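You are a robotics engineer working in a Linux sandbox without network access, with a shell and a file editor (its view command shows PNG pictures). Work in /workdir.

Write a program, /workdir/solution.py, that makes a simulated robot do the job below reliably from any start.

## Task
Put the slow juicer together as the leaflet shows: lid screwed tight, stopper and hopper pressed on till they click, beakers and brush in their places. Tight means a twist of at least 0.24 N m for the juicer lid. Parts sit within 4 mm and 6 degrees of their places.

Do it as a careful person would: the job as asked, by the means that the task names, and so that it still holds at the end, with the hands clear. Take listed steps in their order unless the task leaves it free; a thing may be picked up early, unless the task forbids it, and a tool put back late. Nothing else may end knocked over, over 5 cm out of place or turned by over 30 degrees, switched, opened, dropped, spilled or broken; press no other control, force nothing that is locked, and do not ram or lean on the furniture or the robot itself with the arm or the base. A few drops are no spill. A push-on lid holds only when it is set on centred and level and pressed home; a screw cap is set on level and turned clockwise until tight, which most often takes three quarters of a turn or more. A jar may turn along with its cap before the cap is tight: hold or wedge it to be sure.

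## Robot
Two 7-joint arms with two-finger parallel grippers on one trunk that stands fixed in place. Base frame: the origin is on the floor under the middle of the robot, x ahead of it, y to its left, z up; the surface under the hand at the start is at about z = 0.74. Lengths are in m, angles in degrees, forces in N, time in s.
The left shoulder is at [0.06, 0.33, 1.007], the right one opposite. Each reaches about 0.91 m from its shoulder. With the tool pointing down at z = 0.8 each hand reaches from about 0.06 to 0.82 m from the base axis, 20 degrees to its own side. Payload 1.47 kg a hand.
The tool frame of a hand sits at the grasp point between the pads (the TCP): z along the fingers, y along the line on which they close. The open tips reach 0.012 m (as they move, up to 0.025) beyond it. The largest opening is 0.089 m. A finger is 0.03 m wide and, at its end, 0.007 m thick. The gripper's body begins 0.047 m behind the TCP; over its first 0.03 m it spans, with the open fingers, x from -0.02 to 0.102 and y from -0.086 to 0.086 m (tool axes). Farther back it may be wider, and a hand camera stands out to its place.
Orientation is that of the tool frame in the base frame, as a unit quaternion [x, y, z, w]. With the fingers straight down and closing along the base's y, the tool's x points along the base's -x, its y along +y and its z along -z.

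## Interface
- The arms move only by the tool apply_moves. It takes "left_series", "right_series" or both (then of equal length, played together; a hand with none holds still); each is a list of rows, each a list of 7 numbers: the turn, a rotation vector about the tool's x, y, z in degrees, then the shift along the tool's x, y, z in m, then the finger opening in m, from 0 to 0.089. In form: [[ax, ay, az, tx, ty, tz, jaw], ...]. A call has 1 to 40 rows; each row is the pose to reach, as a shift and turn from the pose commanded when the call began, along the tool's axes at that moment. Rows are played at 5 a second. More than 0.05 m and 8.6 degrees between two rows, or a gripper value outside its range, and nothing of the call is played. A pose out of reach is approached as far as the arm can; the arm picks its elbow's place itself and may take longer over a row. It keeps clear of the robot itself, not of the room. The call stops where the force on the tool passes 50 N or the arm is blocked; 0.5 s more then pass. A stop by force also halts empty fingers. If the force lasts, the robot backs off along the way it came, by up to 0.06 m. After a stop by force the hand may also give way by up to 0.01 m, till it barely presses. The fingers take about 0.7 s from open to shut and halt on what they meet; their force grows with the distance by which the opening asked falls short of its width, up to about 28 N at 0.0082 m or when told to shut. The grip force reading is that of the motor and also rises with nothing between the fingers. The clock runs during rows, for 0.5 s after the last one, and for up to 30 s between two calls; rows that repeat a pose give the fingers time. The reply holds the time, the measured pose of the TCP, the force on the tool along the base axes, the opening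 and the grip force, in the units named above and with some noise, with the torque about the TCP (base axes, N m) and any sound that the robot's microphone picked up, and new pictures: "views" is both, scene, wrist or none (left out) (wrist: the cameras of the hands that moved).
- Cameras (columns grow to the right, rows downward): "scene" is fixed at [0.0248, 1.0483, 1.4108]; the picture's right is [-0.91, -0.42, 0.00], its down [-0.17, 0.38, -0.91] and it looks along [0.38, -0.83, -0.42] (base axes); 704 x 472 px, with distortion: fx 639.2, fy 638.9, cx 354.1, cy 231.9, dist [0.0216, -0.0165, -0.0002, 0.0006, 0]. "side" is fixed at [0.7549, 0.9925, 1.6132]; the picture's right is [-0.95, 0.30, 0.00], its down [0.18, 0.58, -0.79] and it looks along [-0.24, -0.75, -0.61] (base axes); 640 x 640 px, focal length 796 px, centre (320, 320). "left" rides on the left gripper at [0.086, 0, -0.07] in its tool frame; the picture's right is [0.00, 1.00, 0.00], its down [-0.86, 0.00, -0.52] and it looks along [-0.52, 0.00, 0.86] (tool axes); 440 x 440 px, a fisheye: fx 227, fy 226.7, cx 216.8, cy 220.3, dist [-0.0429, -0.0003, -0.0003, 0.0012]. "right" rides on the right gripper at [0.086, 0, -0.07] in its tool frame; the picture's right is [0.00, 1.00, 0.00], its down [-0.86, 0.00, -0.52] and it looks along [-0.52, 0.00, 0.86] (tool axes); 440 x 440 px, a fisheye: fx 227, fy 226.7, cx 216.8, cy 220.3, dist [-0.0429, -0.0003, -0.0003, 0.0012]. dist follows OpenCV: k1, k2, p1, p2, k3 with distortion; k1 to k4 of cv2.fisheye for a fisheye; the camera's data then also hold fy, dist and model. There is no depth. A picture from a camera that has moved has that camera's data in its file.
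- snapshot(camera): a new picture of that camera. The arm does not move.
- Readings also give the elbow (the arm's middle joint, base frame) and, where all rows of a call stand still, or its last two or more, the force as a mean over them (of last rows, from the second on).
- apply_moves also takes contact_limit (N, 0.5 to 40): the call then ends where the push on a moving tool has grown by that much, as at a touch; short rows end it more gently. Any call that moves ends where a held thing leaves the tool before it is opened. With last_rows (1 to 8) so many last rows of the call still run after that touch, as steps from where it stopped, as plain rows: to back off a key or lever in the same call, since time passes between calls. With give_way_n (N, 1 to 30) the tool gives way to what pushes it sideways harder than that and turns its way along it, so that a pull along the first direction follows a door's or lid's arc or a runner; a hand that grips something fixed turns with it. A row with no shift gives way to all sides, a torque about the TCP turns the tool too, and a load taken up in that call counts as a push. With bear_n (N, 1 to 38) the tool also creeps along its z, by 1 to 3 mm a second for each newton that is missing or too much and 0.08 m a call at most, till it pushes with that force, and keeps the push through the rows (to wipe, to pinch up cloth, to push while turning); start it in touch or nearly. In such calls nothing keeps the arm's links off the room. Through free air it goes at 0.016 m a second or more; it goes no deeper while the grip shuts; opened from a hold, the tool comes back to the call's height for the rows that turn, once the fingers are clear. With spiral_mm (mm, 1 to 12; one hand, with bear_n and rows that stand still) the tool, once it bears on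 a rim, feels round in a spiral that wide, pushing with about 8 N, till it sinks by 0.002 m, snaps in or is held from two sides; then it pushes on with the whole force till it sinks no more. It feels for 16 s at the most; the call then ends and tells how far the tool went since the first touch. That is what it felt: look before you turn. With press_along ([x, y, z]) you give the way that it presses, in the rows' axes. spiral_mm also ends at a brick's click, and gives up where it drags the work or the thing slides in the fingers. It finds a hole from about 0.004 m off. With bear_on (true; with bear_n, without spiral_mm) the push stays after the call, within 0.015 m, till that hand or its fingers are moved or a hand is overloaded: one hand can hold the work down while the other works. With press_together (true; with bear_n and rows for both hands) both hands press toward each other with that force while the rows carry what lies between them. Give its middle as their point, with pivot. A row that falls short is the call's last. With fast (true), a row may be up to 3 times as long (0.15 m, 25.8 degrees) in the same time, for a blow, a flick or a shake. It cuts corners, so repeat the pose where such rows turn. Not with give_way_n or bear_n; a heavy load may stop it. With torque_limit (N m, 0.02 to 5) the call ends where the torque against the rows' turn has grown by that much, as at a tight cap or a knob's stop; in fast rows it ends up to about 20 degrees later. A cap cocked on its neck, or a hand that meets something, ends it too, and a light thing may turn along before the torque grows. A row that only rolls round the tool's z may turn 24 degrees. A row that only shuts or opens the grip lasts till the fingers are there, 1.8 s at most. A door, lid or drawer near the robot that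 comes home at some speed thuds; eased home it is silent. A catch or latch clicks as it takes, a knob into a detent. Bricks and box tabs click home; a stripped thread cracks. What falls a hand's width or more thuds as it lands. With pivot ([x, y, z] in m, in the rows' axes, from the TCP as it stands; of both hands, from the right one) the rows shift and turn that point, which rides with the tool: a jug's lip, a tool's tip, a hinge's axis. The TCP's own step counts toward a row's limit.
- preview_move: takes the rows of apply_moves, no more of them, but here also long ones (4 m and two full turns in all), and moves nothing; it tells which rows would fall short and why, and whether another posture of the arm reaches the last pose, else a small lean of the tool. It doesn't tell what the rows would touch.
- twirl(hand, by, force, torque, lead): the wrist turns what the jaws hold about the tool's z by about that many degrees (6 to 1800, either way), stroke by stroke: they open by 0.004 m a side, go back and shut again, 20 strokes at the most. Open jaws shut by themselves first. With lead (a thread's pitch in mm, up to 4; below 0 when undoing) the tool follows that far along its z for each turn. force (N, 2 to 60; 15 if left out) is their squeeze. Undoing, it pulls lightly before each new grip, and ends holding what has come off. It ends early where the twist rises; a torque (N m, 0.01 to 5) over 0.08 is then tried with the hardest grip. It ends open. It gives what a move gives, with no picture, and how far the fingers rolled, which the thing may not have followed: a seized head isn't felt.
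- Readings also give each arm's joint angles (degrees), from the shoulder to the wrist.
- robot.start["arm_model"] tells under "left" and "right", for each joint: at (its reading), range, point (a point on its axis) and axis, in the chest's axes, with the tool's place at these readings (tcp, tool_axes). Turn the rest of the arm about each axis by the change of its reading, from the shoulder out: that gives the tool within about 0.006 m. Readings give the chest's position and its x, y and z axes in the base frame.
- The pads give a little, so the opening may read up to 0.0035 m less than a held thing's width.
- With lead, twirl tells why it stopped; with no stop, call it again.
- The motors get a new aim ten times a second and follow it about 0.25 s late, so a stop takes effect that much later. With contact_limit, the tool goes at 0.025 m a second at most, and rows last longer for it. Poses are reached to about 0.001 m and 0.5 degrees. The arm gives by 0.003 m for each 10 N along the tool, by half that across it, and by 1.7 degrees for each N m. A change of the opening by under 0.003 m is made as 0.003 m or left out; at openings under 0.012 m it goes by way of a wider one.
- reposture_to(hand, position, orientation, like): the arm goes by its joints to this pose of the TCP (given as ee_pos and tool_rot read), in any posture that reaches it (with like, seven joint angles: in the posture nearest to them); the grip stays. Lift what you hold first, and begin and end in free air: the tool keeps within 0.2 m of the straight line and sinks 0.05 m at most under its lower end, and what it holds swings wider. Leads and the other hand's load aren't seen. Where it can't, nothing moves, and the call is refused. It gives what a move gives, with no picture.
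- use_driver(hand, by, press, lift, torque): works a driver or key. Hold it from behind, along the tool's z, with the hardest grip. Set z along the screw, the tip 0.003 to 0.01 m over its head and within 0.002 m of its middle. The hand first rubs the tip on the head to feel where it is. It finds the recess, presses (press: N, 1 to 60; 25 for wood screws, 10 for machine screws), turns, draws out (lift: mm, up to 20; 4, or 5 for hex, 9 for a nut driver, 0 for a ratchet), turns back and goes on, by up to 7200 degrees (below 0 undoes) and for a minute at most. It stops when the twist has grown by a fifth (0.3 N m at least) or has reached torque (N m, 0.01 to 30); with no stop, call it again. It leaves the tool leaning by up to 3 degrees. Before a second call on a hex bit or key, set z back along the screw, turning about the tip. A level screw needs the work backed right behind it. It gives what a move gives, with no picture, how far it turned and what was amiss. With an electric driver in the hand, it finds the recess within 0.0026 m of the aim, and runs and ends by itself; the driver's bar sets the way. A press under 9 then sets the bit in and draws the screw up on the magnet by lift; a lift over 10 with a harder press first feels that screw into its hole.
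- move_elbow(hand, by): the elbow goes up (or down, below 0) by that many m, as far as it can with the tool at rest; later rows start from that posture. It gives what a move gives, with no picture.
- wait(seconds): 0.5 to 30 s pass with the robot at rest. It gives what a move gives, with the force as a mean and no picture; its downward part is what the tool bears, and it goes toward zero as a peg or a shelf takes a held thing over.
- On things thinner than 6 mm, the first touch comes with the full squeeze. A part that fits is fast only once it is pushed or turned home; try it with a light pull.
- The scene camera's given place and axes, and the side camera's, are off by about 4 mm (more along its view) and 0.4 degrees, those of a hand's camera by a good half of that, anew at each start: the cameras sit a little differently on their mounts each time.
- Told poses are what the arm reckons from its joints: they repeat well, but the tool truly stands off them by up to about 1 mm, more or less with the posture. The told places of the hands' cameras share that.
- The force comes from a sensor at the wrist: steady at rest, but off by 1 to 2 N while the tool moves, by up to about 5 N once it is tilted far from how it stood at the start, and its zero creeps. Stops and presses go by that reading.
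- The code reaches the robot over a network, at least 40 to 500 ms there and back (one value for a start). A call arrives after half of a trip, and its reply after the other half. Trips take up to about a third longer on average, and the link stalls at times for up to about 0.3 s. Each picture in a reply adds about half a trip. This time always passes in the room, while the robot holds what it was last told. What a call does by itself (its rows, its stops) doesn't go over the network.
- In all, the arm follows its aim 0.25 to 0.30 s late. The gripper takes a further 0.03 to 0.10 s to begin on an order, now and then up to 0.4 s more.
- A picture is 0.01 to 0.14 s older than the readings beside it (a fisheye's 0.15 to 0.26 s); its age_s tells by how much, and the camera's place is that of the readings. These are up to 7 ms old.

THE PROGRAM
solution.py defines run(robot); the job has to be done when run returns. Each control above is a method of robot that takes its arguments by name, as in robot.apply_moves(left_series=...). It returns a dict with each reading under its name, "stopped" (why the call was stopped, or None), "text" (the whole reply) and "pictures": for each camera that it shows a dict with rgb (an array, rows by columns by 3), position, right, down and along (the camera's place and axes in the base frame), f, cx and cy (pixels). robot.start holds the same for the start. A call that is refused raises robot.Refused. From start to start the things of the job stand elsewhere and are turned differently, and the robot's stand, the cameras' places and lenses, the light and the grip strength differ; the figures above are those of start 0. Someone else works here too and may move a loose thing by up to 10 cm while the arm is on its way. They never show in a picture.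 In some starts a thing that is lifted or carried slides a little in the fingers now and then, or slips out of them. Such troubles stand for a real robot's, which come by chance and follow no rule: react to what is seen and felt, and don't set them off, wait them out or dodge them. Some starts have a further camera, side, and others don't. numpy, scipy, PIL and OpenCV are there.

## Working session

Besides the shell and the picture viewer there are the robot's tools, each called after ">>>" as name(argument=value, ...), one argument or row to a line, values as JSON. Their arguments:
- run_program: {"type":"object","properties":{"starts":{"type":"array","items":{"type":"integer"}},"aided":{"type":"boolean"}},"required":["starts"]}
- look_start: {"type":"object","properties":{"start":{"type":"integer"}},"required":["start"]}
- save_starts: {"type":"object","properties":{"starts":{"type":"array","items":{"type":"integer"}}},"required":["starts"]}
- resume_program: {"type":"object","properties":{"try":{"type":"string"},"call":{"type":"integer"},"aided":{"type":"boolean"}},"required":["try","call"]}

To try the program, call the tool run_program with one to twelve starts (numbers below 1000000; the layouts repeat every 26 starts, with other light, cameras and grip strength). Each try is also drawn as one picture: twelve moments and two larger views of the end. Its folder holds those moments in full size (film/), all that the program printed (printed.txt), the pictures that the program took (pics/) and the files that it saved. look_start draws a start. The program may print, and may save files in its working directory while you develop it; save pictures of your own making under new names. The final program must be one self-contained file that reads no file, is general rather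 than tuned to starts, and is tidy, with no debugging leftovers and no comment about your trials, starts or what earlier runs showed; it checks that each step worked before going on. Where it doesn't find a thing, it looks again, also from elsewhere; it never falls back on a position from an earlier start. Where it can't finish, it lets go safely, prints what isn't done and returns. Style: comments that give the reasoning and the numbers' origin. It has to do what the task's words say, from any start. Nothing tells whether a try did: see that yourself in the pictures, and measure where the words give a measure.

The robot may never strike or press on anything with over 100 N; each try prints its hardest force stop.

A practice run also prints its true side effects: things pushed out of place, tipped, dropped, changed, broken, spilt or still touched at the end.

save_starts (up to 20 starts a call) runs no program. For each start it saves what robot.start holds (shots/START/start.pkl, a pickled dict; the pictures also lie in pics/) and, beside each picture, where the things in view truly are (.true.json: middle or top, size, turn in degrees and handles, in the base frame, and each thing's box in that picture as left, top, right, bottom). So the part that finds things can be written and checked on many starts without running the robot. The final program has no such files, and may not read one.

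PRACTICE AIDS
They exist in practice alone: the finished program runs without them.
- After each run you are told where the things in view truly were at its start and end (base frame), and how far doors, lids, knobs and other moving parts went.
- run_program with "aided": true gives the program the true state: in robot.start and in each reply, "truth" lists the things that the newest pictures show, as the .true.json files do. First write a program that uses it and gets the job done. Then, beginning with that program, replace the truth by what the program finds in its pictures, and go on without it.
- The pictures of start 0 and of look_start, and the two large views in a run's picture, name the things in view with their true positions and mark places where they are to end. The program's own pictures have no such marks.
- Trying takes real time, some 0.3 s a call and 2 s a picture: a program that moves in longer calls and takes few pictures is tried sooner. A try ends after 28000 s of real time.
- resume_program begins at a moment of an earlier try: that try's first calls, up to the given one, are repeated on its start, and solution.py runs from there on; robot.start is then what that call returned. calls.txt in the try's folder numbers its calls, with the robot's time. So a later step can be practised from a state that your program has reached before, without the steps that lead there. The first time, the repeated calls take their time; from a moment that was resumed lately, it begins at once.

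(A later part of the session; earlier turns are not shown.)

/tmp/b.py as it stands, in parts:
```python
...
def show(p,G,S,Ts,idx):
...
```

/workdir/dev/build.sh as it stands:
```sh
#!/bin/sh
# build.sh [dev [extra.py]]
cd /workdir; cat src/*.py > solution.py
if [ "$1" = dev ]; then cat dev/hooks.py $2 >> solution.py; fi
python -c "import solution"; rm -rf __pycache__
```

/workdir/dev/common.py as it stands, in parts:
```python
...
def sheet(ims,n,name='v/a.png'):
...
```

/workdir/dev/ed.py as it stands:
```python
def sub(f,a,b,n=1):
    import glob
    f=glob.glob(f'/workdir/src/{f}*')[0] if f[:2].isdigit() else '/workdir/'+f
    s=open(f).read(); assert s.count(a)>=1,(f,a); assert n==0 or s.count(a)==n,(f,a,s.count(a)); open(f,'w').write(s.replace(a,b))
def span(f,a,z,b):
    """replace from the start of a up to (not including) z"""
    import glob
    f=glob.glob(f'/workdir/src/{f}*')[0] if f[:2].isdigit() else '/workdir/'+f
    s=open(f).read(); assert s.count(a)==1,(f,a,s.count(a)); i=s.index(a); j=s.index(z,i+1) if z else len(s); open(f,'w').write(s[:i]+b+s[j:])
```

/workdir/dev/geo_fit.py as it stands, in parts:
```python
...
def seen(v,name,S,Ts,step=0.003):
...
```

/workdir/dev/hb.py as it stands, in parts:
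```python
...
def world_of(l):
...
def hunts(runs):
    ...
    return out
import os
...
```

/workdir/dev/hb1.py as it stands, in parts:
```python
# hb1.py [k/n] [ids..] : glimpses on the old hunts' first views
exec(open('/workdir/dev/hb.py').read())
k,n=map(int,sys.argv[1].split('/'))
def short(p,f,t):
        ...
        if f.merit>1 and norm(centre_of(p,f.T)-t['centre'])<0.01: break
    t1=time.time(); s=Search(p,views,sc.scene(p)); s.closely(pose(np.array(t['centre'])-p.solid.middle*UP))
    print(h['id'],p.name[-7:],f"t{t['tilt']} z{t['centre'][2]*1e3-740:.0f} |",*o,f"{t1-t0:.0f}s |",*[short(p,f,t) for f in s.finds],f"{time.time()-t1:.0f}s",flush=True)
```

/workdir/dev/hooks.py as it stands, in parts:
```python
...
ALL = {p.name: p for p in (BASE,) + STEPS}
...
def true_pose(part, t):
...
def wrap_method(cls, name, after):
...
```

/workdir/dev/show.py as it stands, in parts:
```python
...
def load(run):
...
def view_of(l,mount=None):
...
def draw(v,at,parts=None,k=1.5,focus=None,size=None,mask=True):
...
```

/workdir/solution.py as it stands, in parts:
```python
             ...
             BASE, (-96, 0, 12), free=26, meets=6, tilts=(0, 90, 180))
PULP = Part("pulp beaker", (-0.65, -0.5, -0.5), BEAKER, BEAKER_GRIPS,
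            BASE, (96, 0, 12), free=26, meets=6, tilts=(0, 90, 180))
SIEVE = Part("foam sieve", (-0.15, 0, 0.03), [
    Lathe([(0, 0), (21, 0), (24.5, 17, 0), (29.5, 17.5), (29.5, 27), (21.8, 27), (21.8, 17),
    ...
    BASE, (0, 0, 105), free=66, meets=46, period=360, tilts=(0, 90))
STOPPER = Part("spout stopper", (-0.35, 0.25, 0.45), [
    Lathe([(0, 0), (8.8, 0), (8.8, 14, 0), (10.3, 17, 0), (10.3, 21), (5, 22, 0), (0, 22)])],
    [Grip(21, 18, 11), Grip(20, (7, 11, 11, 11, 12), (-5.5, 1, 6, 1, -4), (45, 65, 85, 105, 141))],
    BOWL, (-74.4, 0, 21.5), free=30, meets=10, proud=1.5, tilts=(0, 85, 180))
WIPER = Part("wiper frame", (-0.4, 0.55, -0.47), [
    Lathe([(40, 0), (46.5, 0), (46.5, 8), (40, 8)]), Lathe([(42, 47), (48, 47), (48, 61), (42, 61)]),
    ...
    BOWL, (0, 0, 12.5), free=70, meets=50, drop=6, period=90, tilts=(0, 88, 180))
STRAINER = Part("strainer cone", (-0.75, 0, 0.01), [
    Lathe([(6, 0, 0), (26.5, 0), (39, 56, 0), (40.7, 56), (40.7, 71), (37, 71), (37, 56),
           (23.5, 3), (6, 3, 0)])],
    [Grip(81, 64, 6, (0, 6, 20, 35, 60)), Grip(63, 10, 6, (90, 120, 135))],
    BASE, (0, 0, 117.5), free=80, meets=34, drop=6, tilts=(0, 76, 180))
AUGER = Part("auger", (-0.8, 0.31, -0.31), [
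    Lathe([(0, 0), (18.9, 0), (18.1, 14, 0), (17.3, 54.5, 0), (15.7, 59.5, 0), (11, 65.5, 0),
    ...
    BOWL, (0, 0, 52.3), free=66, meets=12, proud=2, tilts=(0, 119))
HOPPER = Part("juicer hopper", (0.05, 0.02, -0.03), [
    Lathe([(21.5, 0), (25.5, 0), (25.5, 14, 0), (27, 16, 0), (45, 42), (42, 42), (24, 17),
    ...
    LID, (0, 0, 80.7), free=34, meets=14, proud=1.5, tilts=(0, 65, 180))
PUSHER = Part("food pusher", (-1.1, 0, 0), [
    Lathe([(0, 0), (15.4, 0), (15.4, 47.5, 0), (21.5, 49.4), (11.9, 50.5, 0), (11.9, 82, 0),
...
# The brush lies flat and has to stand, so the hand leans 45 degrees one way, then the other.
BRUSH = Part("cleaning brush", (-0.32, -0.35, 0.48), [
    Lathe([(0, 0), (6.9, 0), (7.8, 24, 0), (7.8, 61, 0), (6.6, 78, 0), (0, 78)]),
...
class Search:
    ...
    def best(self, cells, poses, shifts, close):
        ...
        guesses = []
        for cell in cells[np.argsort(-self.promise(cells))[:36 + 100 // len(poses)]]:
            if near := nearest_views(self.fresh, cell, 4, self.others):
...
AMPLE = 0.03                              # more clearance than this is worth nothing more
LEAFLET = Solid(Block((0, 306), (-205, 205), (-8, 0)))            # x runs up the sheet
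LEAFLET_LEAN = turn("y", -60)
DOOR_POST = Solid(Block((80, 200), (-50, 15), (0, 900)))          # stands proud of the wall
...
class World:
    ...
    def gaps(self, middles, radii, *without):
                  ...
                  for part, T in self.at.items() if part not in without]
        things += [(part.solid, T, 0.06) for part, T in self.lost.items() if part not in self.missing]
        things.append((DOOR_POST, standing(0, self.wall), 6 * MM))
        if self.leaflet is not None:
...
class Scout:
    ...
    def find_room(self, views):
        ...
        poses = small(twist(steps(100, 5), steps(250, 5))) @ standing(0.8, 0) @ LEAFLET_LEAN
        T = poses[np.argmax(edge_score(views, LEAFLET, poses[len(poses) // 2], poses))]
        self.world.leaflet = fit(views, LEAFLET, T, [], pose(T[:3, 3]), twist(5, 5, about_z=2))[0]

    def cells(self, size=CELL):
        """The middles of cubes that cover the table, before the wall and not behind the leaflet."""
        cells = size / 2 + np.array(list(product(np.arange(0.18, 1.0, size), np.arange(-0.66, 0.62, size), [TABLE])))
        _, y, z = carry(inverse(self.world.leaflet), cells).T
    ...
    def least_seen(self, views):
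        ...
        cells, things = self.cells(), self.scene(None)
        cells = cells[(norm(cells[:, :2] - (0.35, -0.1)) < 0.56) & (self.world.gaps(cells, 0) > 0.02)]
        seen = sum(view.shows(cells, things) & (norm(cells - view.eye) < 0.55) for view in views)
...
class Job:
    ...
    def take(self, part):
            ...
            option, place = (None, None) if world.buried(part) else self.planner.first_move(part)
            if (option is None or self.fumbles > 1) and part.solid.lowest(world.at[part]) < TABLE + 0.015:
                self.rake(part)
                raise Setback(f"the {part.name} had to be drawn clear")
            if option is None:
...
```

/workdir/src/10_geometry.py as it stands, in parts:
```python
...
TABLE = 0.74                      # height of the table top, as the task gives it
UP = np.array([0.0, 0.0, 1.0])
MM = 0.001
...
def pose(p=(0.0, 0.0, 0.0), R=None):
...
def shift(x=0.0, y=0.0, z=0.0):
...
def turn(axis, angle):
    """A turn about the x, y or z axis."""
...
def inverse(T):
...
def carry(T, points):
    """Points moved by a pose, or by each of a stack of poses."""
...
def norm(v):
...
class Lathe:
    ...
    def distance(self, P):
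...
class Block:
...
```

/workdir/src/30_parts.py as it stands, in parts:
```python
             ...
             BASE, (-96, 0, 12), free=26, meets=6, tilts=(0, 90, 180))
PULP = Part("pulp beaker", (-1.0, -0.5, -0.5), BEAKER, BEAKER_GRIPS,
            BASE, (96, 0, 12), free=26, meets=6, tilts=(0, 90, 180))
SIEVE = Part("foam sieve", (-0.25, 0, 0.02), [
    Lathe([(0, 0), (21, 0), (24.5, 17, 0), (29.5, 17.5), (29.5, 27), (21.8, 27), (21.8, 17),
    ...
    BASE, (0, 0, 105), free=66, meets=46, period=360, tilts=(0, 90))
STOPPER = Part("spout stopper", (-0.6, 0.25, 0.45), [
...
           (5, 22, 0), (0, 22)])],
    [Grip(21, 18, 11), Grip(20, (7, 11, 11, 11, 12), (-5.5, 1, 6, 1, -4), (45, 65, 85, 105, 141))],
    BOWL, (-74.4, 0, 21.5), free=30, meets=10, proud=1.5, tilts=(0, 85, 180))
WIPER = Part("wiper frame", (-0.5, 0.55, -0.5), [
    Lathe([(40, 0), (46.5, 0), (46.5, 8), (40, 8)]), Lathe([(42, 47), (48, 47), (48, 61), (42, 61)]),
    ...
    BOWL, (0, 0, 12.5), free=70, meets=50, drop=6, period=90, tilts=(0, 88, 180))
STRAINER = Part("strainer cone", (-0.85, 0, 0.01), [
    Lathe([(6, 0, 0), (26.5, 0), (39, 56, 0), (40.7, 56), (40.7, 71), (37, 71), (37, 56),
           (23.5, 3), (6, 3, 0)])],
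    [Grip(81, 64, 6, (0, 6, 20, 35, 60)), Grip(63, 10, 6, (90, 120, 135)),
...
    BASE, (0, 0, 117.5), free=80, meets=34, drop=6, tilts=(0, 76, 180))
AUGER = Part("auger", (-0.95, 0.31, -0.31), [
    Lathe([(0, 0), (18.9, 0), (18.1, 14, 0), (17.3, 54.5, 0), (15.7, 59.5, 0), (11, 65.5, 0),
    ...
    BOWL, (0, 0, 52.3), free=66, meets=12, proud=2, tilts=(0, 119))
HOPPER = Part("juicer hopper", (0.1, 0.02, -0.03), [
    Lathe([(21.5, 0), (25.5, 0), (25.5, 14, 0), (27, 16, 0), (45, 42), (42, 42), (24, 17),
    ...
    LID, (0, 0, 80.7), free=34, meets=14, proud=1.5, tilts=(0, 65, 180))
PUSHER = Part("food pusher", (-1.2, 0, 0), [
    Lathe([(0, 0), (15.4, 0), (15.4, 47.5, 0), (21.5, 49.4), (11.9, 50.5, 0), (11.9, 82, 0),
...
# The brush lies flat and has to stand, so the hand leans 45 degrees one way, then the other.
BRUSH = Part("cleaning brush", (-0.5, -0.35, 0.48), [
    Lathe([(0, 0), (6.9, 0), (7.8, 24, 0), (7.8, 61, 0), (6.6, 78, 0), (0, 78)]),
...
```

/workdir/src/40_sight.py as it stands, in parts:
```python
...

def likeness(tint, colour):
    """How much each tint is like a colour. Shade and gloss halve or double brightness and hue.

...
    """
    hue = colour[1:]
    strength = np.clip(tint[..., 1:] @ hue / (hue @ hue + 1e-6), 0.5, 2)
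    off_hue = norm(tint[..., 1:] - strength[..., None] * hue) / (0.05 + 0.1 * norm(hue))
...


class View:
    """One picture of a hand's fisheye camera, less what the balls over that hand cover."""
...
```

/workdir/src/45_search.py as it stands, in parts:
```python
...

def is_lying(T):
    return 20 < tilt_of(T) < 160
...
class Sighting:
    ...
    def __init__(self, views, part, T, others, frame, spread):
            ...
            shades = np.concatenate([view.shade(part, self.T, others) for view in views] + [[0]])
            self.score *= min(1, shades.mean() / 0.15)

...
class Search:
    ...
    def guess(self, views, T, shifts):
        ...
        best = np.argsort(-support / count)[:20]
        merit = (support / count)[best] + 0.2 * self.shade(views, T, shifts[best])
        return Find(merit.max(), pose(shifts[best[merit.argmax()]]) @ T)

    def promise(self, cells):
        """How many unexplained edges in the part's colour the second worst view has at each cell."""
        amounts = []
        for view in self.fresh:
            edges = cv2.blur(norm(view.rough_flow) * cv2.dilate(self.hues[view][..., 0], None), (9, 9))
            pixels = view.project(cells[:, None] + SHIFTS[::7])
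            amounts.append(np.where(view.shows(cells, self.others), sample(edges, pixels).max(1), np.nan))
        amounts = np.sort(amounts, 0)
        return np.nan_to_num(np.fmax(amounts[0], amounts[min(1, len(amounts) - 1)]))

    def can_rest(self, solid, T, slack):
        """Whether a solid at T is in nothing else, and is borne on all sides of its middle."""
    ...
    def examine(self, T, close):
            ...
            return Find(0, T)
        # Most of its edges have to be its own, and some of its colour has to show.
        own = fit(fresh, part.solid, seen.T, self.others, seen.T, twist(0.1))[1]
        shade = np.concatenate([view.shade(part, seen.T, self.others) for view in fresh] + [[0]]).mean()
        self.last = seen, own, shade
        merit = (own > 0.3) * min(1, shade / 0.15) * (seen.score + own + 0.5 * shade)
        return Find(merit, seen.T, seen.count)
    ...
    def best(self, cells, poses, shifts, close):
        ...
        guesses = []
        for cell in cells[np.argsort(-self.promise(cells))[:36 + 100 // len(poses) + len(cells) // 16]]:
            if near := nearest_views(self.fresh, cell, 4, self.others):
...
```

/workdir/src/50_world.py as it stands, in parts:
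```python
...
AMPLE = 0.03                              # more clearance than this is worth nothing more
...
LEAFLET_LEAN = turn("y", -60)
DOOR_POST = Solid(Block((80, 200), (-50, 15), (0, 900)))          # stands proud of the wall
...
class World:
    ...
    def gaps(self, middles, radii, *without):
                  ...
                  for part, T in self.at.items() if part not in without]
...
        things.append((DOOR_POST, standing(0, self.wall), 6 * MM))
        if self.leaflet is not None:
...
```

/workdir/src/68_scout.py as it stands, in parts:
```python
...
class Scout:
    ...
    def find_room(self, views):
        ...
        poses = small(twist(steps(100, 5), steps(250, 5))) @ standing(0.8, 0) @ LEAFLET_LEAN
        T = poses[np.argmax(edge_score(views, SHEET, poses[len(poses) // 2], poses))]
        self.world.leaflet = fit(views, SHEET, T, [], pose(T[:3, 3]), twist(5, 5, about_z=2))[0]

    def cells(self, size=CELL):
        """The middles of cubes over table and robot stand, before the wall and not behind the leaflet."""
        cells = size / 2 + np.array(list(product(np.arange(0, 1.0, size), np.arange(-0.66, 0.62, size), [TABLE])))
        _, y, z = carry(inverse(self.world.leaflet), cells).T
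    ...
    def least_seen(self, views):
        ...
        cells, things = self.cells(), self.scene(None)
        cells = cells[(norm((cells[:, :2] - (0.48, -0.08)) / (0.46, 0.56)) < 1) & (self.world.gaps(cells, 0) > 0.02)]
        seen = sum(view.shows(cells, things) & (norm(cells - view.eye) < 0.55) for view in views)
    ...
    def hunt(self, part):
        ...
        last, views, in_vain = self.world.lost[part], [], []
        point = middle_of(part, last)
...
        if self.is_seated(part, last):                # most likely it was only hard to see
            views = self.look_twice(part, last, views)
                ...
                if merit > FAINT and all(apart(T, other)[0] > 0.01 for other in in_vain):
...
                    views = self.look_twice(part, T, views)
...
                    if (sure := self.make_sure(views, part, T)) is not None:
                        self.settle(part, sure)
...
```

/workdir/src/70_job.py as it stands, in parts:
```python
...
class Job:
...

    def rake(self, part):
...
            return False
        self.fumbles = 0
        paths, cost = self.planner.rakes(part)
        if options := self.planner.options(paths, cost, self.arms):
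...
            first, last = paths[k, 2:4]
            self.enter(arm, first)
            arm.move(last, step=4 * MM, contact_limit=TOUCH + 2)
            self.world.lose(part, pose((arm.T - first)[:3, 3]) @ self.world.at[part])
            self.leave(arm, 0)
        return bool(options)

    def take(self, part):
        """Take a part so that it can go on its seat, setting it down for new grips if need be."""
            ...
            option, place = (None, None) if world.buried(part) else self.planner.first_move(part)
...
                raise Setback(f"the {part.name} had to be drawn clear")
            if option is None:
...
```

View /workdir/v/a.png

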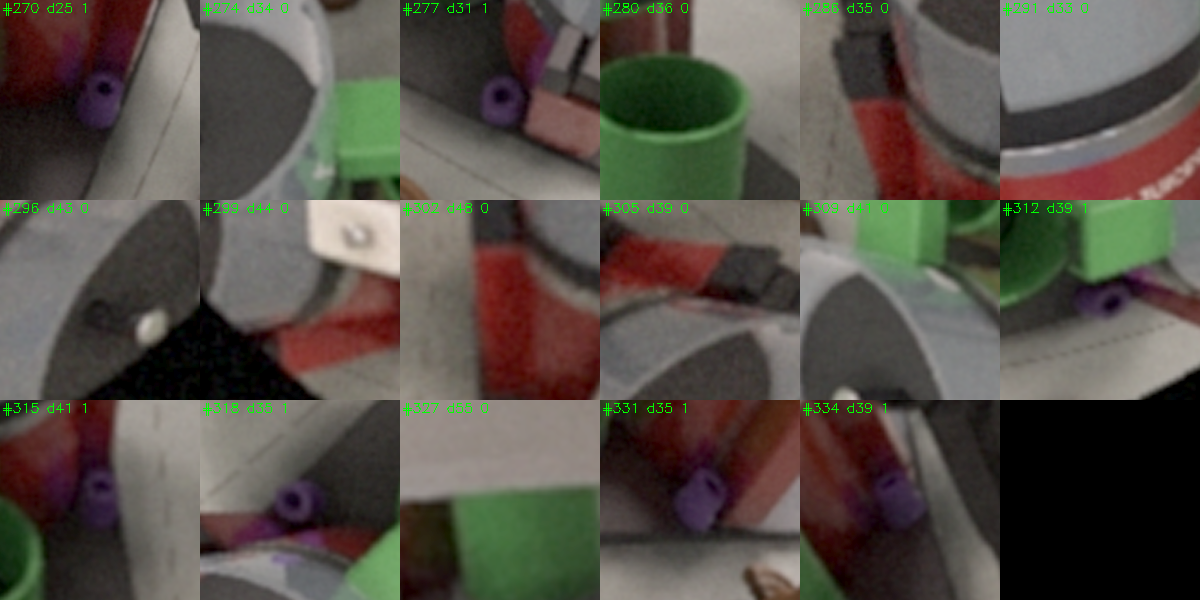

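```bash
cd /workdir && export OMP_NUM_THREADS=1 && cp -r src /tmp/src_bak_029 && python - <<'E'
exec(open('dev/ed.py').read())
# colour
span('40','def likeness(','class View','''def likeness(tint, colour):
    """How much each tint is like a colour. Shade and gloss halve or double brightness and hue.

    The stronger a hue, the better it tells a part on its own, even in the deep shade of a nook.
    """
    hue = colour[1:]
    strength = np.clip(tint[..., 1:] @ hue / (hue @ hue + 1e-6), 0.5, 2)
    off_hue = norm(tint[..., 1:] - strength[..., None] * hue) / (0.05 + 0.1 * norm(hue))
    off_light = (tint[..., 0] - colour[0]) / (0.45 + 1.5 * norm(hue))
    return np.float32(np.exp(-(off_hue ** 2 + off_light ** 2) / 2))


''')
for a,b in [('(-0.65, -0.5, -0.5)','(-1.0, -0.5, -0.5)'),('(-0.15, 0, 0.03)','(-0.25, 0, 0.02)'),('(-0.32, -0.35, 0.48)','(-0.5, -0.35, 0.48)'),('(-0.4, 0.55, -0.47)','(-0.5, 0.55, -0.5)'),('(-0.75, 0, 0.01)','(-0.85, 0, 0.01)'),('(-0.8, 0.31, -0.31)','(-0.95, 0.31, -0.31)'),('(0.05, 0.02, -0.03)','(0.1, 0.02, -0.03)'),('(-0.35, 0.25, 0.45)','(-0.6, 0.25, 0.45)'),('(-1.1, 0, 0)','(-1.2, 0, 0)')]: sub('30',a,b)
sub('30','''Lathe([(0, 0), (8.8, 0), (8.8, 14, 0), (10.3, 17, 0), (10.3, 21), (5, 22, 0), (0, 22)])],''','''Lathe([(0, 12), (4, 12, 0), (4, 0), (8.8, 0), (8.8, 14, 0), (10.3, 17, 0), (10.3, 21),
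           (5, 22, 0), (0, 22)])],''')
sub('30','''Grip(63, 10, 6, (90, 120, 135))],''','''Grip(63, 10, 6, (90, 120, 135)),
     Grip(4, 64, (6, 4, 2), (0, 15, 30), out=39, spare=16)],''')
# leaflet
sub('50','''LEAFLET = Solid(Block((0, 306), (-205, 205), (-8, 0)))            # x runs up the sheet
''','''SHEET = Solid(Block((0, 306), (-205, 205), (-8, 0)))              # x runs up the sheet
LEAFLET = Solid(*SHEET.pieces, Block((0, 220), (-205, 205), (-120, 0), sharp=False))     # with its stand
''')
sub('68','edge_score(views, LEAFLET,','edge_score(views, SHEET,'); sub('68','fit(views, LEAFLET,','fit(views, SHEET,')
# ghosts
sub('50','''        things += [(part.solid, T, 0.06) for part, T in self.lost.items() if part not in self.missing]
''','''        if sought := [(part.solid, T, 0.06) for part, T in self.lost.items() if part not in self.missing]:
            # A lost part may be anywhere near where it was, or lie on top of the juicer.
            things += sought + [(part.solid, shift(z=0.07) @ self.at[part], 0.02) for part in self.fitted]
''')
sub('68','''        point = middle_of(part, last)
''','''        point = middle_of(part, last)
        self.world.missing.discard(part)
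''')
sub('68','''                    views = self.look_twice(part, T, views)
                    if (sure''','''                    self.world.lost[part] = T         # so that the hands keep clear of it
                    views = self.look_twice(part, T, views)
                    self.world.lost[part] = last
                    if (sure''')
sub('68','np.arange(0.18, 1.0, size)','np.arange(0, 1.0, size)')
sub('68','that cover the table, before the wall and not behind the leaflet."""','over table and robot stand, before the wall and not behind the leaflet."""')
sub('68','norm(cells[:, :2] - (0.35, -0.1)) < 0.56','norm((cells[:, :2] - (0.48, -0.08)) / (0.46, 0.56)) < 1')
sub('45','36 + 100 // len(poses)]','36 + 100 // len(poses) + len(cells) // 16]')
# rake
span('70','    def rake(self, part):','    def take(','''    def rake(self, part):
        """Draw a low part that is hard to get at out into the open. Tells whether a hand could."""
        if part.solid.lowest(self.world.at[part]) > TABLE + 0.015:
            return False
        self.fumbles = 0
        paths, cost = self.planner.rakes(part)
        if options := self.planner.options(paths, cost, self.arms):
            arm, k = self.planner.begin(options, 0)
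            first, last = paths[k, 2:4]
            self.enter(arm, first)
            arm.move(last, step=4 * MM, contact_limit=TOUCH + 2)
            self.world.lose(part, pose((arm.T - first)[:3, 3]) @ self.world.at[part])
            self.leave(arm, 0)
        return bool(options)

''')
sub('70','''            if (option is None or self.fumbles > 1) and part.solid.lowest(world.at[part]) < TABLE + 0.015:
                self.rake(part)
''','''            if (option is None or self.fumbles > 1) and self.rake(part):
''')
sub('dev/hb.py',"HR=['22.13','22.15','22.16','22.17','22.18','22.19']","import os\nHR=os.environ.get('HR','22.13 22.15 22.16 22.17 22.18 22.19').split()")
E
grep -n "guests\|def lose" src/*.py; ls runs/029_start40/pics | wc -l
(HR="29.26 29.27 29.28 29.31 29.40 29.48" python dev/hb1.py 0/2 > /tmp/h0 2>&1 &  HR="29.26 29.27 29.28 29.31 29.40 29.48" python dev/hb1.py 1/2 > /tmp/h1 2>&1; wait); sort /tmp/h0 /tmp/h1 | cut -d'|' -f1,2
```

```text
src/50_world.py:39:    def guests(self, part):
src/50_world.py:45:        for guest in self.guests(part):
src/50_world.py:50:    def lose(self, part, T):
src/68_scout.py:200:            for guest in world.guests(part):
696
29.26#157 ng bowl t35 z158 | - - - 1.45:e1t35 37s 
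29.26#274  beaker t91 z28 | 1.52:e2t90 5s 
29.26#313 ng bowl t9 z37 | 1.20:e2t8 7s 
29.26#355  beaker t90 z29 | 2.07:e1t91 5s 
29.26#473 stopper t0 z11 | 1.83:e1t0 4s 
29.26#583 auger t0 z163 | 1.25:e3t1 10s 
29.26#614 cer lid t119 z41 | 1.40:e1t119 7s 
29.26#646 cer lid t119 z41 | 1.70:e1t118 3s 
29.27#113 m sieve t164 z21 | 1.44:e2t162 6s 
29.27#155 m sieve t0 z13 | 1.66:e2t0 4s 
29.27#214 ng bowl t0 z31 | 1.63:e1t0 6s 
29.27#270 stopper t180 z23 | - - - - 16s 
29.27#42  beaker t14 z40 | 1.77:e2t14 4s 
29.27#790 er cone t180 z35 | 1.78:e2t180 4s 
29.27#846 er cone t76 z35 | 1.52:e2t76 4s 
29.27#895 auger t77 z26 | 1.34:e2t78 13s 
29.28#157 ng bowl t0 z136 | 1.35:e1t0 12s 
29.28#192 stopper t85 z10 | 1.76:e1t85 4s 
29.28#271 r frame t23 z181 | 1.50:e1t23 11s 
29.28#320 er cone t76 z35 | 1.48:e1t76 4s 
29.28#356 er cone t76 z35 | 1.67:e2t76 4s 
29.28#404 auger t77 z27 | 1.31:e3t78 11s 
29.28#44  beaker t0 z35 | 2.03:e1t0 4s 
29.28#462 cer lid t0 z207 | 1.56:e1t0 7s 
29.28#547  pusher t83 z22 | 1.74:e1t83 5s 
29.28#586  pusher t83 z21 | 1.63:e2t84 5s 
29.28#98  beaker t0 z47 | 1.84:e1t1 5s 
29.31#169 stopper t0 z11 | 1.93:e1t0 3s 
29.31#245 r frame t90 z85 | - - - - 28s 
29.31#302 r frame t89 z48 | 1.82:e1t89 5s 
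29.31#357 er cone t0 z153 | - - - - 25s 
29.31#415 cer lid t0 z47 | 1.73:e1t0 5s 
29.31#94 m sieve t0 z13 | 1.59:e1t0 3s 
29.40#116  beaker t0 z35 | 2.06:e1t0 4s 
29.40#166 m sieve t0 z13 | 1.67:e3t0 4s 
29.40#220 ng bowl t35 z160 | - - - 1.43:e1t34 39s 
29.40#326 stopper t0 z11 | - - - - 14s 
29.40#46  beaker t11 z52 | 1.70:e1t10 6s 
29.40#827 r frame t180 z30 | 1.97:e1t180 5s 
29.40#838 g brush t90 z8 | 0.27:e287t90 - - 0.41:e289t84 20s 
29.40#896 r frame t89 z48 | 1.75:e0t89 5s 
29.40#96  beaker t0 z35 | 2.20:e1t0 4s 
29.48#151 ng bowl t0 z136 | 1.49:e1t0 14s 
29.48#182 stopper t85 z10 | 1.93:e1t85 4s 
29.48#216 stopper t85 z10 | 1.63:e1t86 4s 
29.48#320 auger t0 z42 | 1.47:e2t0 6s 
29.48#367 cer lid t0 z47 | 1.82:e1t0 3s 
29.48#473  pusher t83 z22 | 1.63:e2t83 5s 
29.48#80  beaker t0 z35 | 1.98:e1t0 4s 
```

```bash
cd /workdir && export OMP_NUM_THREADS=1 && cat > /tmp/t.py <<'E'
exec(open('/workdir/dev/hb.py').read())
np.set_printoptions(precision=2); ims=[]
for h in hunts(['29.27','29.31']):
    if h['id'] not in ('29.27#270','29.31#357'): continue
    p,t=h['part'],h['t']; l=h['ls'][0]; w=world_of(l); sc=Scout(w,[],None); views=[view_of(m) for m in h['ls'][:3]]
    T=pose(t['centre'])@turn('y',t['tilt'])@shift(z=-p.solid.middle[2])
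    s=Search(p,views,sc.scene(p)); s.last=None; f=s.near(T); print(h['id'],f.merit,s.last and (s.last[0].score,s.last[0].count,*s.last[1:]),'rest',s.can_rest(p.solid,T,6*MM))
    for v in views:
        g=Sighting([v],p,T,s.others,T,twist(1,1,1)); print('  ',round(g.score,2),g.count,v.shade(p,T,s.others).mean()); ims.append(draw(v,{**w.at,p:T},[p],focus=p,size=330,mask=False))
    cells=sc.cells()[norm((sc.cells()-middle_of(p,h['lost']))[:,:2])<0.25]; pr=s.promise(cells); k=np.argmin(norm(cells-t['centre'])); print('rank',np.sum(pr>pr[k]),pr[k],cells[k],[v.shows(cells[k][None],s.others) for v in views])
    s.closely(T); print([round(f.merit,2) for f in s.finds])
sheet(ims,3)
E
python /tmp/t.py 2>&1 | grep -v Warn
```

```text
  g=Sighting([v],p,T,s.others,T,twist(1,1,1)); print('  ',round(g.score,2),g.count,v.shade(p,T,s.others).mean()); ims.append(draw(v,{**w.at,p:T},[p],focus=p,size=330,mask=False))
  ret = ret.dtype.type(ret / rcount)
29.27#270 1.4501174909401238 (np.float64(0.6619319164255911), 90, np.float64(0.5010153960956346), np.float64(0.5743403568377962)) rest True
   0.59 47 0.46760815
   0.0 0 nan
   0.75 43 0.7048115
rank 48 0.0 [ 0.63 -0.03  0.77] [array([False]), array([False]), array([False])]
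[0, np.float64(1.45), np.float64(1.45), np.float64(1.44)]
29.31#357 0.0 (np.float64(0.7594779682404166), 700, np.float64(0.15512105407010865), np.float64(0.3250182139432264)) rest True
   0.75 263 0.36724487
   0.74 220 0.30500078
   0.77 197 0.37787387
rank 49 0.0 [ 0.57 -0.03  0.77] [array([False]), array([False]), array([False])]
[0, np.float64(0.0), np.float64(0.0), np.float64(0.0)]
```

View /workdir/v/a.png

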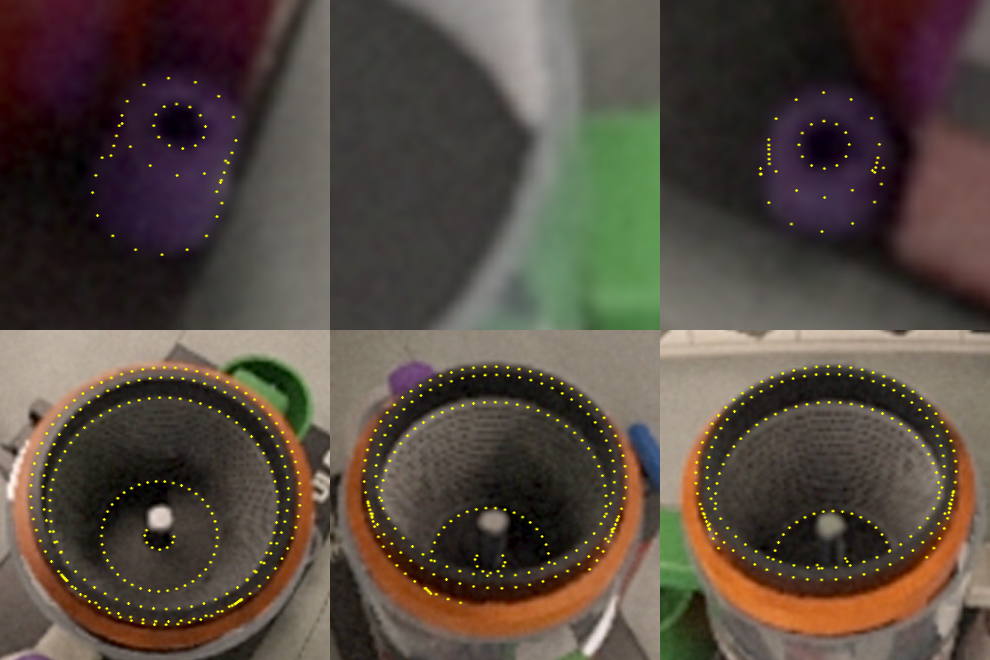

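```bash
cd /workdir && export OMP_NUM_THREADS=1 && python - <<'E'
exec(open('dev/ed.py').read())
span('45','    def promise(self','    def can_rest(','''    def promise(self, cells):
        """Unexplained edges in the part's colour: in the second worst view, at a cell's best quarter."""
        quarters, amounts = np.vstack(cells[:, None] + twist((-15, 15), (-15, 15))[:, :3]), []
        for view in self.fresh:
            edges = cv2.blur(norm(view.rough_flow) * cv2.dilate(self.hues[view][..., 0], None), (9, 9))
            pixels = view.project(quarters[:, None] + SHIFTS[::13] * (0.7, 0.7, 1))
            amounts.append(np.where(view.shows(quarters, self.others), sample(edges, pixels).max(1), np.nan))
        amounts = np.sort(amounts, 0)
        return np.nan_to_num(np.fmax(amounts[0], amounts[min(1, len(amounts) - 1)])).reshape(-1, 4).max(1)

''')
sub('45','''        # Most of its edges have to be its own, and some of its colour has to show.
        own = fit(fresh, part.solid, seen.T, self.others, seen.T, twist(0.1))[1]
''','''        # Most of its edges have to be its own, unless nearly all match, and its colour has to show.
        own = max(fit(fresh, part.solid, seen.T, self.others, seen.T, twist(0.1))[1], 2 * seen.score - 1)
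''')
E
cat > /tmp/t.py <<'E'
exec(open('/workdir/dev/hb.py').read())
from collections import defaultdict
A,B=defaultdict(list),defaultdict(list)
for run in sys.argv[1:]:
    L=load(run)
    for i,l in enumerate(L[8:-1],8):
        new=set(L[i+1]['fitted'])-set(l['fitted'])
        if len(new)!=1 or not l['file'] or l['lost']: continue
        p=ALL[new.pop()]; w=world_of(L[i+1]); sc=Scout(w,[],None); v=[view_of(l)]
        if p is BASE or p not in w.at: continue
        A[p].append(Search(p,v,sc.scene(p)).near(w.seat(p)).merit)
        if p is not BRUSH:
            q=STEPS[STEPS.index(p)+1]; B[q].append(Search(q,v,sc.scene(q)).near(w.seat(q)).merit)
for p in STEPS: print(p.name[-8:],'there',np.round(A[p],1),'absent',np.round(B[p],1))
E
(python /tmp/t.py 26.20 26.21 26.23 26.24 26.25 > /tmp/o1 2>&1 & HR="29.27 29.31" python dev/hb1.py 0/1 '29.27#270' '29.31#357'; python dev/sv.py 26.23 26.21 | cut -c1-300; wait); cat /tmp/o1
```

```text
29.27#270 stopper t180 z23 | - - - - 17s | - 1.45:e0t180 1.24:e2t2 1.44:e0t178 6s
29.31#357 er cone t0 z153 | 1.43:e1t0 6s | - 1.45:e1t0 1.44:e1t0 1.45:e1t0 13s
26.23 base 1.67 e1.2 y0; bowl 1.46 e1.7 y-1; fram 1.80 e0.8 y0; pulp 2.06 e1.3; cone 1.80 e1.1; lid 1.50 e1.2; hopp 1.77 e1.4; auge 1.47 e0.7 y-27; juic 1.53 e1.0; push 1.45 e0.3; siev 1.75 e1.2; brus 1.71(0.31) e1.5; stop 1.63 e1.3 [ 2.4  0.6 -3. ] [-0.8  1.6 -2.5] 37s
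26.21 base 1.63 e1.7 y0; bowl 1.74 e1.7 y0; fram 1.81 e1.2 y-0; pulp 2.03 e0.7; cone 1.75 e1.2; lid 1.69 e1.6; hopp 1.88 e1.7; auge 1.48 e0.4 y16; juic 1.91 e1.9; push 1.53 e1.8; siev 1.68 e1.1; brus 1.65(0.16) e1.1; stop 1.63 e1.2 [-0.8  0.4 -2. ] [-1.   2.9 -2.1] 35s
e beaker there [1.7 1.8 2.1 2.  1.9] absent []
p beaker there [2.1 2.  1.9 1.9 1.9] absent [0 0 0 0 0]
am sieve there [2.1 1.7 1.8 1.9 1.8] absent [0 0 0 0 0]
ing bowl there [1.6 1.5 1.6 1.4 1.3] absent [0. 0. 0. 0. 0.]
 stopper there [1.7 1.6 1.7 1.5 1.5] absent [0 0 0 0 0]
er frame there [1.7 1.7 1.8 1.8 1.8] absent [0 0 0 0 0]
ner cone there [1.4 1.6 1.4 1.5 1.4] absent [0.  0.1 0.4 0.4 0.6]
auger there [1.3 1.4 1.3 1.3 1.4] absent [0 0 0 0 0]
icer lid there [1.5 1.6 1.4 1.5 1.6] absent [0. 0. 0. 0. 0.]
r hopper there [1.8 1.8 1.8 1.7 1.7] absent [1.1 0.  0.  0.  0. ]
d pusher there [1.4 1.4 1.5 1.2 1.3] absent [0 0 0 0 0]
ng brush there [1.2 0.  1.2 0.  1.3] absent [0.  0.  0.4 0.  0. ]
```

```bash
cd /workdir && export OMP_NUM_THREADS=1 && cat > /tmp/t.py <<'E'
exec(open('/workdir/dev/hb.py').read())
np.set_printoptions(precision=2)
for h in hunts(['29.27']):
    if h['id'] not in ('29.27#270',): continue
    p,t=h['part'],h['t']; l=h['ls'][0]; w=world_of(l); sc=Scout(w,[],None); views=[view_of(m) for m in h['ls'][:3]]
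    s=Search(p,views,sc.scene(p))
    cells=sc.cells()[norm((sc.cells()-middle_of(p,h['lost']))[:,:2])<0.25]; pr=s.promise(cells); o=np.argsort(-pr)[:6]; print(cells[o],pr[o])
    G=[]; wrap_method(Search,'guess',lambda j,r,dt,*a:G.append(r))
    for name,f in (('table',lambda:s.on_table(cells,p.rests)),('any',lambda:s.anyhow(cells))):
        G.clear(); f(); G.sort(key=lambda g:-g.merit); e=[norm(middle_of(p,g.T)-t['centre'])*1e3 for g in G]
        print(name,[(round(g.merit,2),int(x),round(float(s.shade(s.fresh,g.T,np.zeros((1,3)))[0]),2)) for g,x in zip(G[:6],e)],[(k,round(G[k].merit,2),int(x),round(float(s.shade(s.fresh,G[k].T,np.zeros((1,3)))[0]),2)) for k,x in enumerate(e) if x<14][:3])
E
python /tmp/t.py 2>&1 | sed 's/np.float64//g'
```

```text
[[ 0.63 -0.09  0.77]
 [ 0.69 -0.03  0.77]
 [ 0.63 -0.03  0.77]
 [ 0.69 -0.09  0.77]
 [ 0.81 -0.03  0.77]
 [ 0.81 -0.09  0.77]] [0.33 0.33 0.33 0.23 0.22 0.21]
table [((0.27), 11, 0.37), ((0.26), 215, 0.02), ((0.26), 12, 0.38), ((0.26), 192, 0.02), ((0.25), 208, 0.02), ((0.25), 201, 0.01)] [(0, (0.27), 11, 0.37), (2, (0.26), 12, 0.38), (9, (0.23), 13, 0.32)]
any [((0.5), 225, 0.01), ((0.47), 226, 0.01), ((0.46), 218, 0.01), ((0.46), 221, 0.01), ((0.43), 221, 0.01), ((0.43), 221, 0.01)] [(137, (0.22), 2, 0.37), (145, (0.22), 2, 0.34), (147, (0.22), 2, 0.37)]
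```

```bash
cd /workdir && export OMP_NUM_THREADS=1 && python - <<'E'
exec(open('dev/ed.py').read())
sub('45','''        merit = (support / count)[best] + 0.2 * self.shade(views, T, shifts[best])
''','''        shade = self.shade(views, T, shifts[best])
        merit = ((support / count)[best] + 0.2 * shade) * tinged(shade)
''')
sub('45','self.score *= min(1, shades.mean() / 0.15)','self.score *= tinged(shades.mean())')
sub('45','min(1, shade / 0.15) *','tinged(shade) *')
sub('45','''def is_lying(T):''','''def tinged(shade):
    """1 where a part's colour shows at all, falling to 0 where it does not."""
    return np.minimum(1, shade / 0.15)


def is_lying(T):''')
sub('dev/hb1.py',"s=Search(p,views,sc.scene(p)); s.closely(pose(np.array(t['centre'])-p.solid.middle*UP))","")
sub('dev/hb1.py',''',*[short(p,f,t) for f in s.finds],f"{time.time()-t1:.0f}s"''','')
E
export HR="22.13 22.15 22.16 22.17 22.18 22.19 29.26 29.27 29.28 29.31 29.40 29.48"; (timeout 560 python dev/hb1.py 0/2 > /tmp/h0 2>&1 & timeout 560 python dev/hb1.py 1/2 > /tmp/h1 2>&1; wait); cat /tmp/h0 /tmp/h1 | wc -l; sort /tmp/h0 /tmp/h1 | grep -vE '\| [12]\.[0-9]+:e[0-4]t[0-9]+ [0-9]+s'
```

```text
89
22.13#125 m sieve t65 z36 | - - - 0.95:e208t130 23s |
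22.13#184 ng bowl t35 z159 | - - - - 25s |
22.15#491 r frame t38 z184 | - - - - 24s |
22.15#510 m sieve t65 z25 | 1.27:e5t64 6s |
22.15#555 er cone t0 z153 | - - - - 18s |
22.15#590 auger t0 z163 | - - - - 20s |
22.15#745 ng bowl t0 z136 | - - - - 47s |
22.16#506  pusher t0 z258 | - - - - 14s |
22.17#156 stopper t86 z22 | - - - 1.41:e9t115 16s |
22.18#190 r frame t106 z39 | - - - - 33s |
22.18#284 auger t0 z163 | - - - - 24s |
22.19#181 r frame t32 z180 | - - - - 20s |
22.19#404  pusher t83 z21 | 1.17:e6t83 7s |
22.19#510 g brush t66 z32 | - - - 1.23:e25t88 20s |
29.26#157 ng bowl t35 z158 | - - - 1.45:e1t35 35s |
29.27#270 stopper t180 z23 | - - - 1.44:e0t178 17s |
29.31#245 r frame t90 z85 | - - - - 29s |
29.40#220 ng bowl t35 z160 | - - - 1.43:e1t34 39s |
29.40#326 stopper t0 z11 | - - - - 18s |
```

```bash
cd /workdir && export OMP_NUM_THREADS=1 && cat > /tmp/t.py <<'E'
exec(open('/workdir/dev/hb.py').read())
np.set_printoptions(precision=2); ims=[]
for h in hunts(['22.15','22.16','22.18']):
    if h['id'] not in ('22.15#555','22.15#590','22.16#506','22.18#284'): continue
    p,t=h['part'],h['t']; l=h['ls'][0]; w=world_of(l); sc=Scout(w,[],None); views=[view_of(m) for m in h['ls'][:3]]
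    T=true_pose(p,t)
    s=Search(p,views,sc.scene(p)); s.last=None; f=s.near(w.seat(p)); print(h['id'],len(views),f.merit,s.last and np.round((s.last[0].score,s.last[0].count,*s.last[1:]),2),'rest',s.can_rest(p.solid,T,6*MM),len(w.fitted),[(round(g.score,2),g.count) for v in views for g in [Sighting([v],p,T,s.others,T,twist(1,1,1))]])
    P=carry(T,p.solid.points); gaps=np.min([o.distance(carry(inverse(at),P)) for o,at in s.others],0); print(np.mean(gaps<-1*MM),gaps.min())
E
python /tmp/t.py 2>&1 | sed 's/np.float64//g'
```

```text
22.15#555 3 0 None rest True 5 [(0.0, 0), (0.0, 0), (0.0, 0)]
0.028169014084507043 -0.001999999862164259
22.15#590 3 0 None rest True 6 [(0.0, 0), (0.0, 0), (0.0, 0)]
0.006289308176100629 -0.00279999990016222
22.16#506 3 0 None rest True 11 [(0.0, 0), (0.0, 0), (0.0, 0)]
0.0 0.00039999998989515007
22.18#284 3 0 None rest True 8 [(0.0, 0), (0.0, 0), (0.0, 0)]
0.006289308176100629 -0.004399999976158142
```

```bash
cd /workdir && export OMP_NUM_THREADS=1 && grep -nE 'twirl' -A5 runs/026_start20/printed.txt | grep -E '#[0-9]+' | sed 's/ q=\[[^]]*\]//' | cut -c1-260; cat > dev/go2.py <<'E'


def go_on(job, arm):
    job.scout.survey = lambda: None
    job.world.fitted.discard(LID); job.world.fastened.add(LID); undone = job.undone
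    job.world.at[LID] = shift(z=-2 * MM) @ job.world.at[LID]
    job.undone = lambda: [p for p in undone() if p in STEPS[:9]]; job.finish = lambda: None
    job.run()
E
python - <<'E'
import pickle
L=pickle.load(open('/workdir/runs/026_start20/log.pkl','rb')); print([l['n'] for l in L if 'juicer lid' in l['fastened']][:2])
E
```

```text
373:    #255 t=570.6 twirl r p=[591.2 -14.7 989. ] F=[0.1, -0.7, 0.0] M=[0.08, 0.01, -0.02] w=63.2 {'by': 720, 'torque': 0.38, 'lead': 4} ['fingers rolled: 184.0', 'strokes: 3', 'stopped: the twist at the wrist rose to the torque asked for']
374:    #256 t=583.3 twirl r p=[590.5 -13.6 988.8] F=[0.2, -0.7, -0.1] M=[0.09, 0.02, -0.01] w=60.9 {'by': 45, 'torque': 0.38, 'lead': 4} ['fingers rolled: 1.0', 'strokes: 2', 'stopped: the twist at the wrist rose to the torque asked for']
375-    #257 t=584.4 apply r p=[590.5 -13.6 988.8] F=[0.3, -0.7, 0.0] M=[0.09, 0.03, -0.01] w=60.9 {'right_series': 1} 
376-    #258 t=586.1 apply r p=[ 589.6  -13.9 1033.7] F=[0.2, -0.7, -0.2] M=[0.09, 0.03, -0.01] w=60.9 {'right_series': 4} 
377-    #259 t=587.5 wait r p=[ 589.6  -13.9 1033.6] F=[0.2, -0.7, -0.1] M=[0.09, 0.02, -0.02] w=60.9 {} 
[260, 266]
```

```bash
cd /workdir && export OMP_NUM_THREADS=1 && python dev/resume.py 26.20 260 dev/go2.py
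```

```text
(no output)
```

>>> resume_program(
  try="026_start20",
  call=260,
  aided=true,
)

```text
start 20: the program ran to its end; ended at 720 s after 42 calls; force stops 0; side effects: none; picture: runs/030_start20/film.png
truly, at the start (base frame, m): juicer base middle [0.589, -0.015, 0.815], turned -90.0 degrees; juice beaker middle [0.754, 0.025, 0.775], turned -143.0 degrees; pulp beaker middle [0.403, -0.274, 0.775], turned -172.0 degrees; foam sieve middle [0.432, 0.192, 0.753], turned 122.0 degrees; juicing bowl middle [0.624, 0.25, 0.771], turned -84.0 degrees; wiper frame middle [0.339, -0.02, 0.77], turned 13.0 degrees; strainer cone middle [0.601, -0.242, 0.775], turned -109.0 degrees; auger middle [0.746, -0.162, 0.782], turned -75.0 degrees; food pusher middle [0.741, -0.281, 0.788], turned 167.0 degrees; cleaning brush middle [0.467, -0.074, 0.748], turned 13.0 degrees; spout stopper middle [0.767, -0.065, 0.751], turned -123.0 degrees; juicer lid middle [0.714, -0.419, 0.787], turned -143.0 degrees; juicer hopper middle [0.758, 0.197, 0.761], turned 92.0 degrees; feeder flower middle [0.485, 0.415, 0.746], turned -44.0 degrees; bee guard middle [0.555, 0.415, 0.748], turned 90.0 degrees; bee guard middle [0.625, 0.415, 0.748], turned 90.0 degrees
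truly, at the end (base frame, m): juicer base middle [0.589, -0.015, 0.815], turned -90.0 degrees; juice beaker middle [0.589, 0.081, 0.787], turned -171.0 degrees; pulp beaker middle [0.59, -0.11, 0.787], turned -169.0 degrees; foam sieve middle [0.589, 0.081, 0.817], turned 105.0 degrees; juicing bowl middle [0.6, -0.013, 0.876], turned -89.0 degrees; wiper frame middle [0.589, -0.015, 0.888], turned 3.0 degrees; strainer cone middle [0.589, -0.015, 0.893], turned -107.0 degrees; auger middle [0.59, -0.017, 0.903], turned -70.0 degrees; food pusher middle [0.741, -0.281, 0.788], turned 167.0 degrees; cleaning brush middle [0.467, -0.074, 0.748], turned 13.0 degrees; spout stopper middle [0.588, 0.059, 0.878], turned -49.0 degrees; juicer lid middle [0.59, -0.015, 0.944], turned -106.0 degrees; juicer hopper middle [0.758, 0.197, 0.761], turned 92.0 degrees; feeder flower middle [0.485, 0.415, 0.746], turned -44.0 degrees; feeder flower middle [0.485, 0.485, 0.746], turned -67.0 degrees; bee guard middle [0.555, 0.415, 0.748], turned 90.0 degrees
```

```bash
cd /workdir && export OMP_NUM_THREADS=1 && python dev/ev2.py 30; grep -E 'twirl' runs/030_start20/printed.txt | sed 's/ q=\[[^]]*\]//' | cut -c1-300; grep -E 'lid' runs/030_start20/printed.txt | cut -c1-170 | head; timeout 550 python dev/p1.py 0 5 14 21 22 2>&1 | cut -c1-250
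```

```text
== 030_start20 The juicer is put together.
    #266 t=628.6 twirl r p=[591.6 -15.9 998.8] F=[0.2, -0.7, -1.4] M=[0.09, 0.04, -0.01] w=40.5 {'by': -360, 'lead': -4} ['fingers rolled: -360.0', 'strokes: 4', 'stopped: it has come off its thread and is still held']
    #292 t=696.9 twirl r p=[589.6 -13.3 988.2] F=[0.5, -0.6, -0.3] M=[0.07, 0.06, -0.01] w=60.9 {'by': 720, 'torque': 0.38, 'lead': 4} ['fingers rolled: 176.0', 'strokes: 3', 'stopped: the twist at the wrist rose to the torque asked for']
    #293 t=709.5 twirl r p=[588.8 -13.3 988.2] F=[0.5, -0.6, -0.4] M=[0.07, 0.08, -0.01] w=61.2 {'by': 45, 'torque': 0.38, 'lead': 4} ['fingers rolled: 1.0', 'strokes: 2', 'stopped: the twist at the wrist rose to the torque asked for']
  confirm juicer lid s=0.80 n=314 c=[590.2 -14.3 944.8] yaw=30.9 tilt=0.0 | err=[ 0.2 -0.3  0.8] tyaw=72.0 ttilt=0
PLAN juicer lid cost=1.1 right grip=0 pitch=15 1.2s
  confirm juicer lid s=0.72 n=327 c=[594.  -17.8 944.8] yaw=30.9 tilt=0.0 | err=[ 4.  -2.8 -2.2] tyaw=75.0 ttilt=0
  swung juicer lid s=0.75 n=338 c=[ 588.    -9.9 1015. ] yaw=31.0 tilt=0.5 | err=[1.  0.1 0. ] tyaw=75.0 ttilt=0 d=5.2
  swung juicer lid s=0.81 n=338 c=[ 590.6  -14.2 1012.4] yaw=31.3 tilt=0.3 | err=[0.6 0.8 0.4] tyaw=75.0 ttilt=0 d=0.5
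  sight_seated juicer lid s=0.74 n=334 c=[590.6 -15.5 946.8] yaw=31.4 tilt=0.3 | err=[ 0.6  0.5 -0.2] tyaw=75.0 ttilt=0 d=1.2
  in_place juicer lid True off=[-0.3 -1.   0. ] tilt=0.3 yaw=120.0
  in_place juicer lid True off=[-0.3 -1.   0. ] tilt=0.3 yaw=120.0
  in_place juicer lid True off=[-0.3 -1.   0. ] tilt=0.3 yaw=120.0
  confirm juicer lid s=0.81 n=313 c=[590.5 -15.2 946.8] yaw=31.4 tilt=0.0 | err=[ 0.5  0.8 -0.2] tyaw=75.0 ttilt=0
0 jui:r0/0 pul:r0/0 sie:l0/2 bow:l0/1 sto:l15/4 fra:r0/3 con:r0/2 aug:r15/3 lid:r0/0 hop:l35/0 pus:r30/2 bru:l55/5 turnH-90 byaw=0 T=410 calls=237 cpu=16
5 jui:l0/1 pul:r0/1 sie:l0/3 bow:l0/1 sto:r0/2 fra:r0/3 con:r0/2 aug:r0/1 lid:r0/1 hop:l35/1 pus:r15/1 bru:l45/10 byaw=165 T=405 calls=229 cpu=15
14 jui:r15/2 pul:r0/1 sie:r0/2 bow:l0/1 sto:l0/2 fra:r0/3 con:r0/2 aug:r15/2 lid:r15/2 hop:l35/0 pus:r0/1 bru:l55/5 turnH-75 byaw=-0 T=401 calls=234 cpu=14
21 jui:r15/2 pul:l0/1 sie:r0/2 bow:l0/1 sto:l15/4 fra:r0/3 con:r0/2 aug:r0/1 lid:r0/1 hop:l35/0 pus:r15/1 bru:l45/5 turnH-90 byaw=0 T=414 calls=241 cpu=18
22 jui:l0/0 pul:r0/1 sie:r0/2 bow:l0/0 sto:l15/4 fra:r0/3 con:r0/2 aug:r15/2 lid:r15/2 hop:l35/0 pus:r15/1 bru:l45/5 turnH-75 byaw=-0 T=405 calls=236 cpu=15
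```

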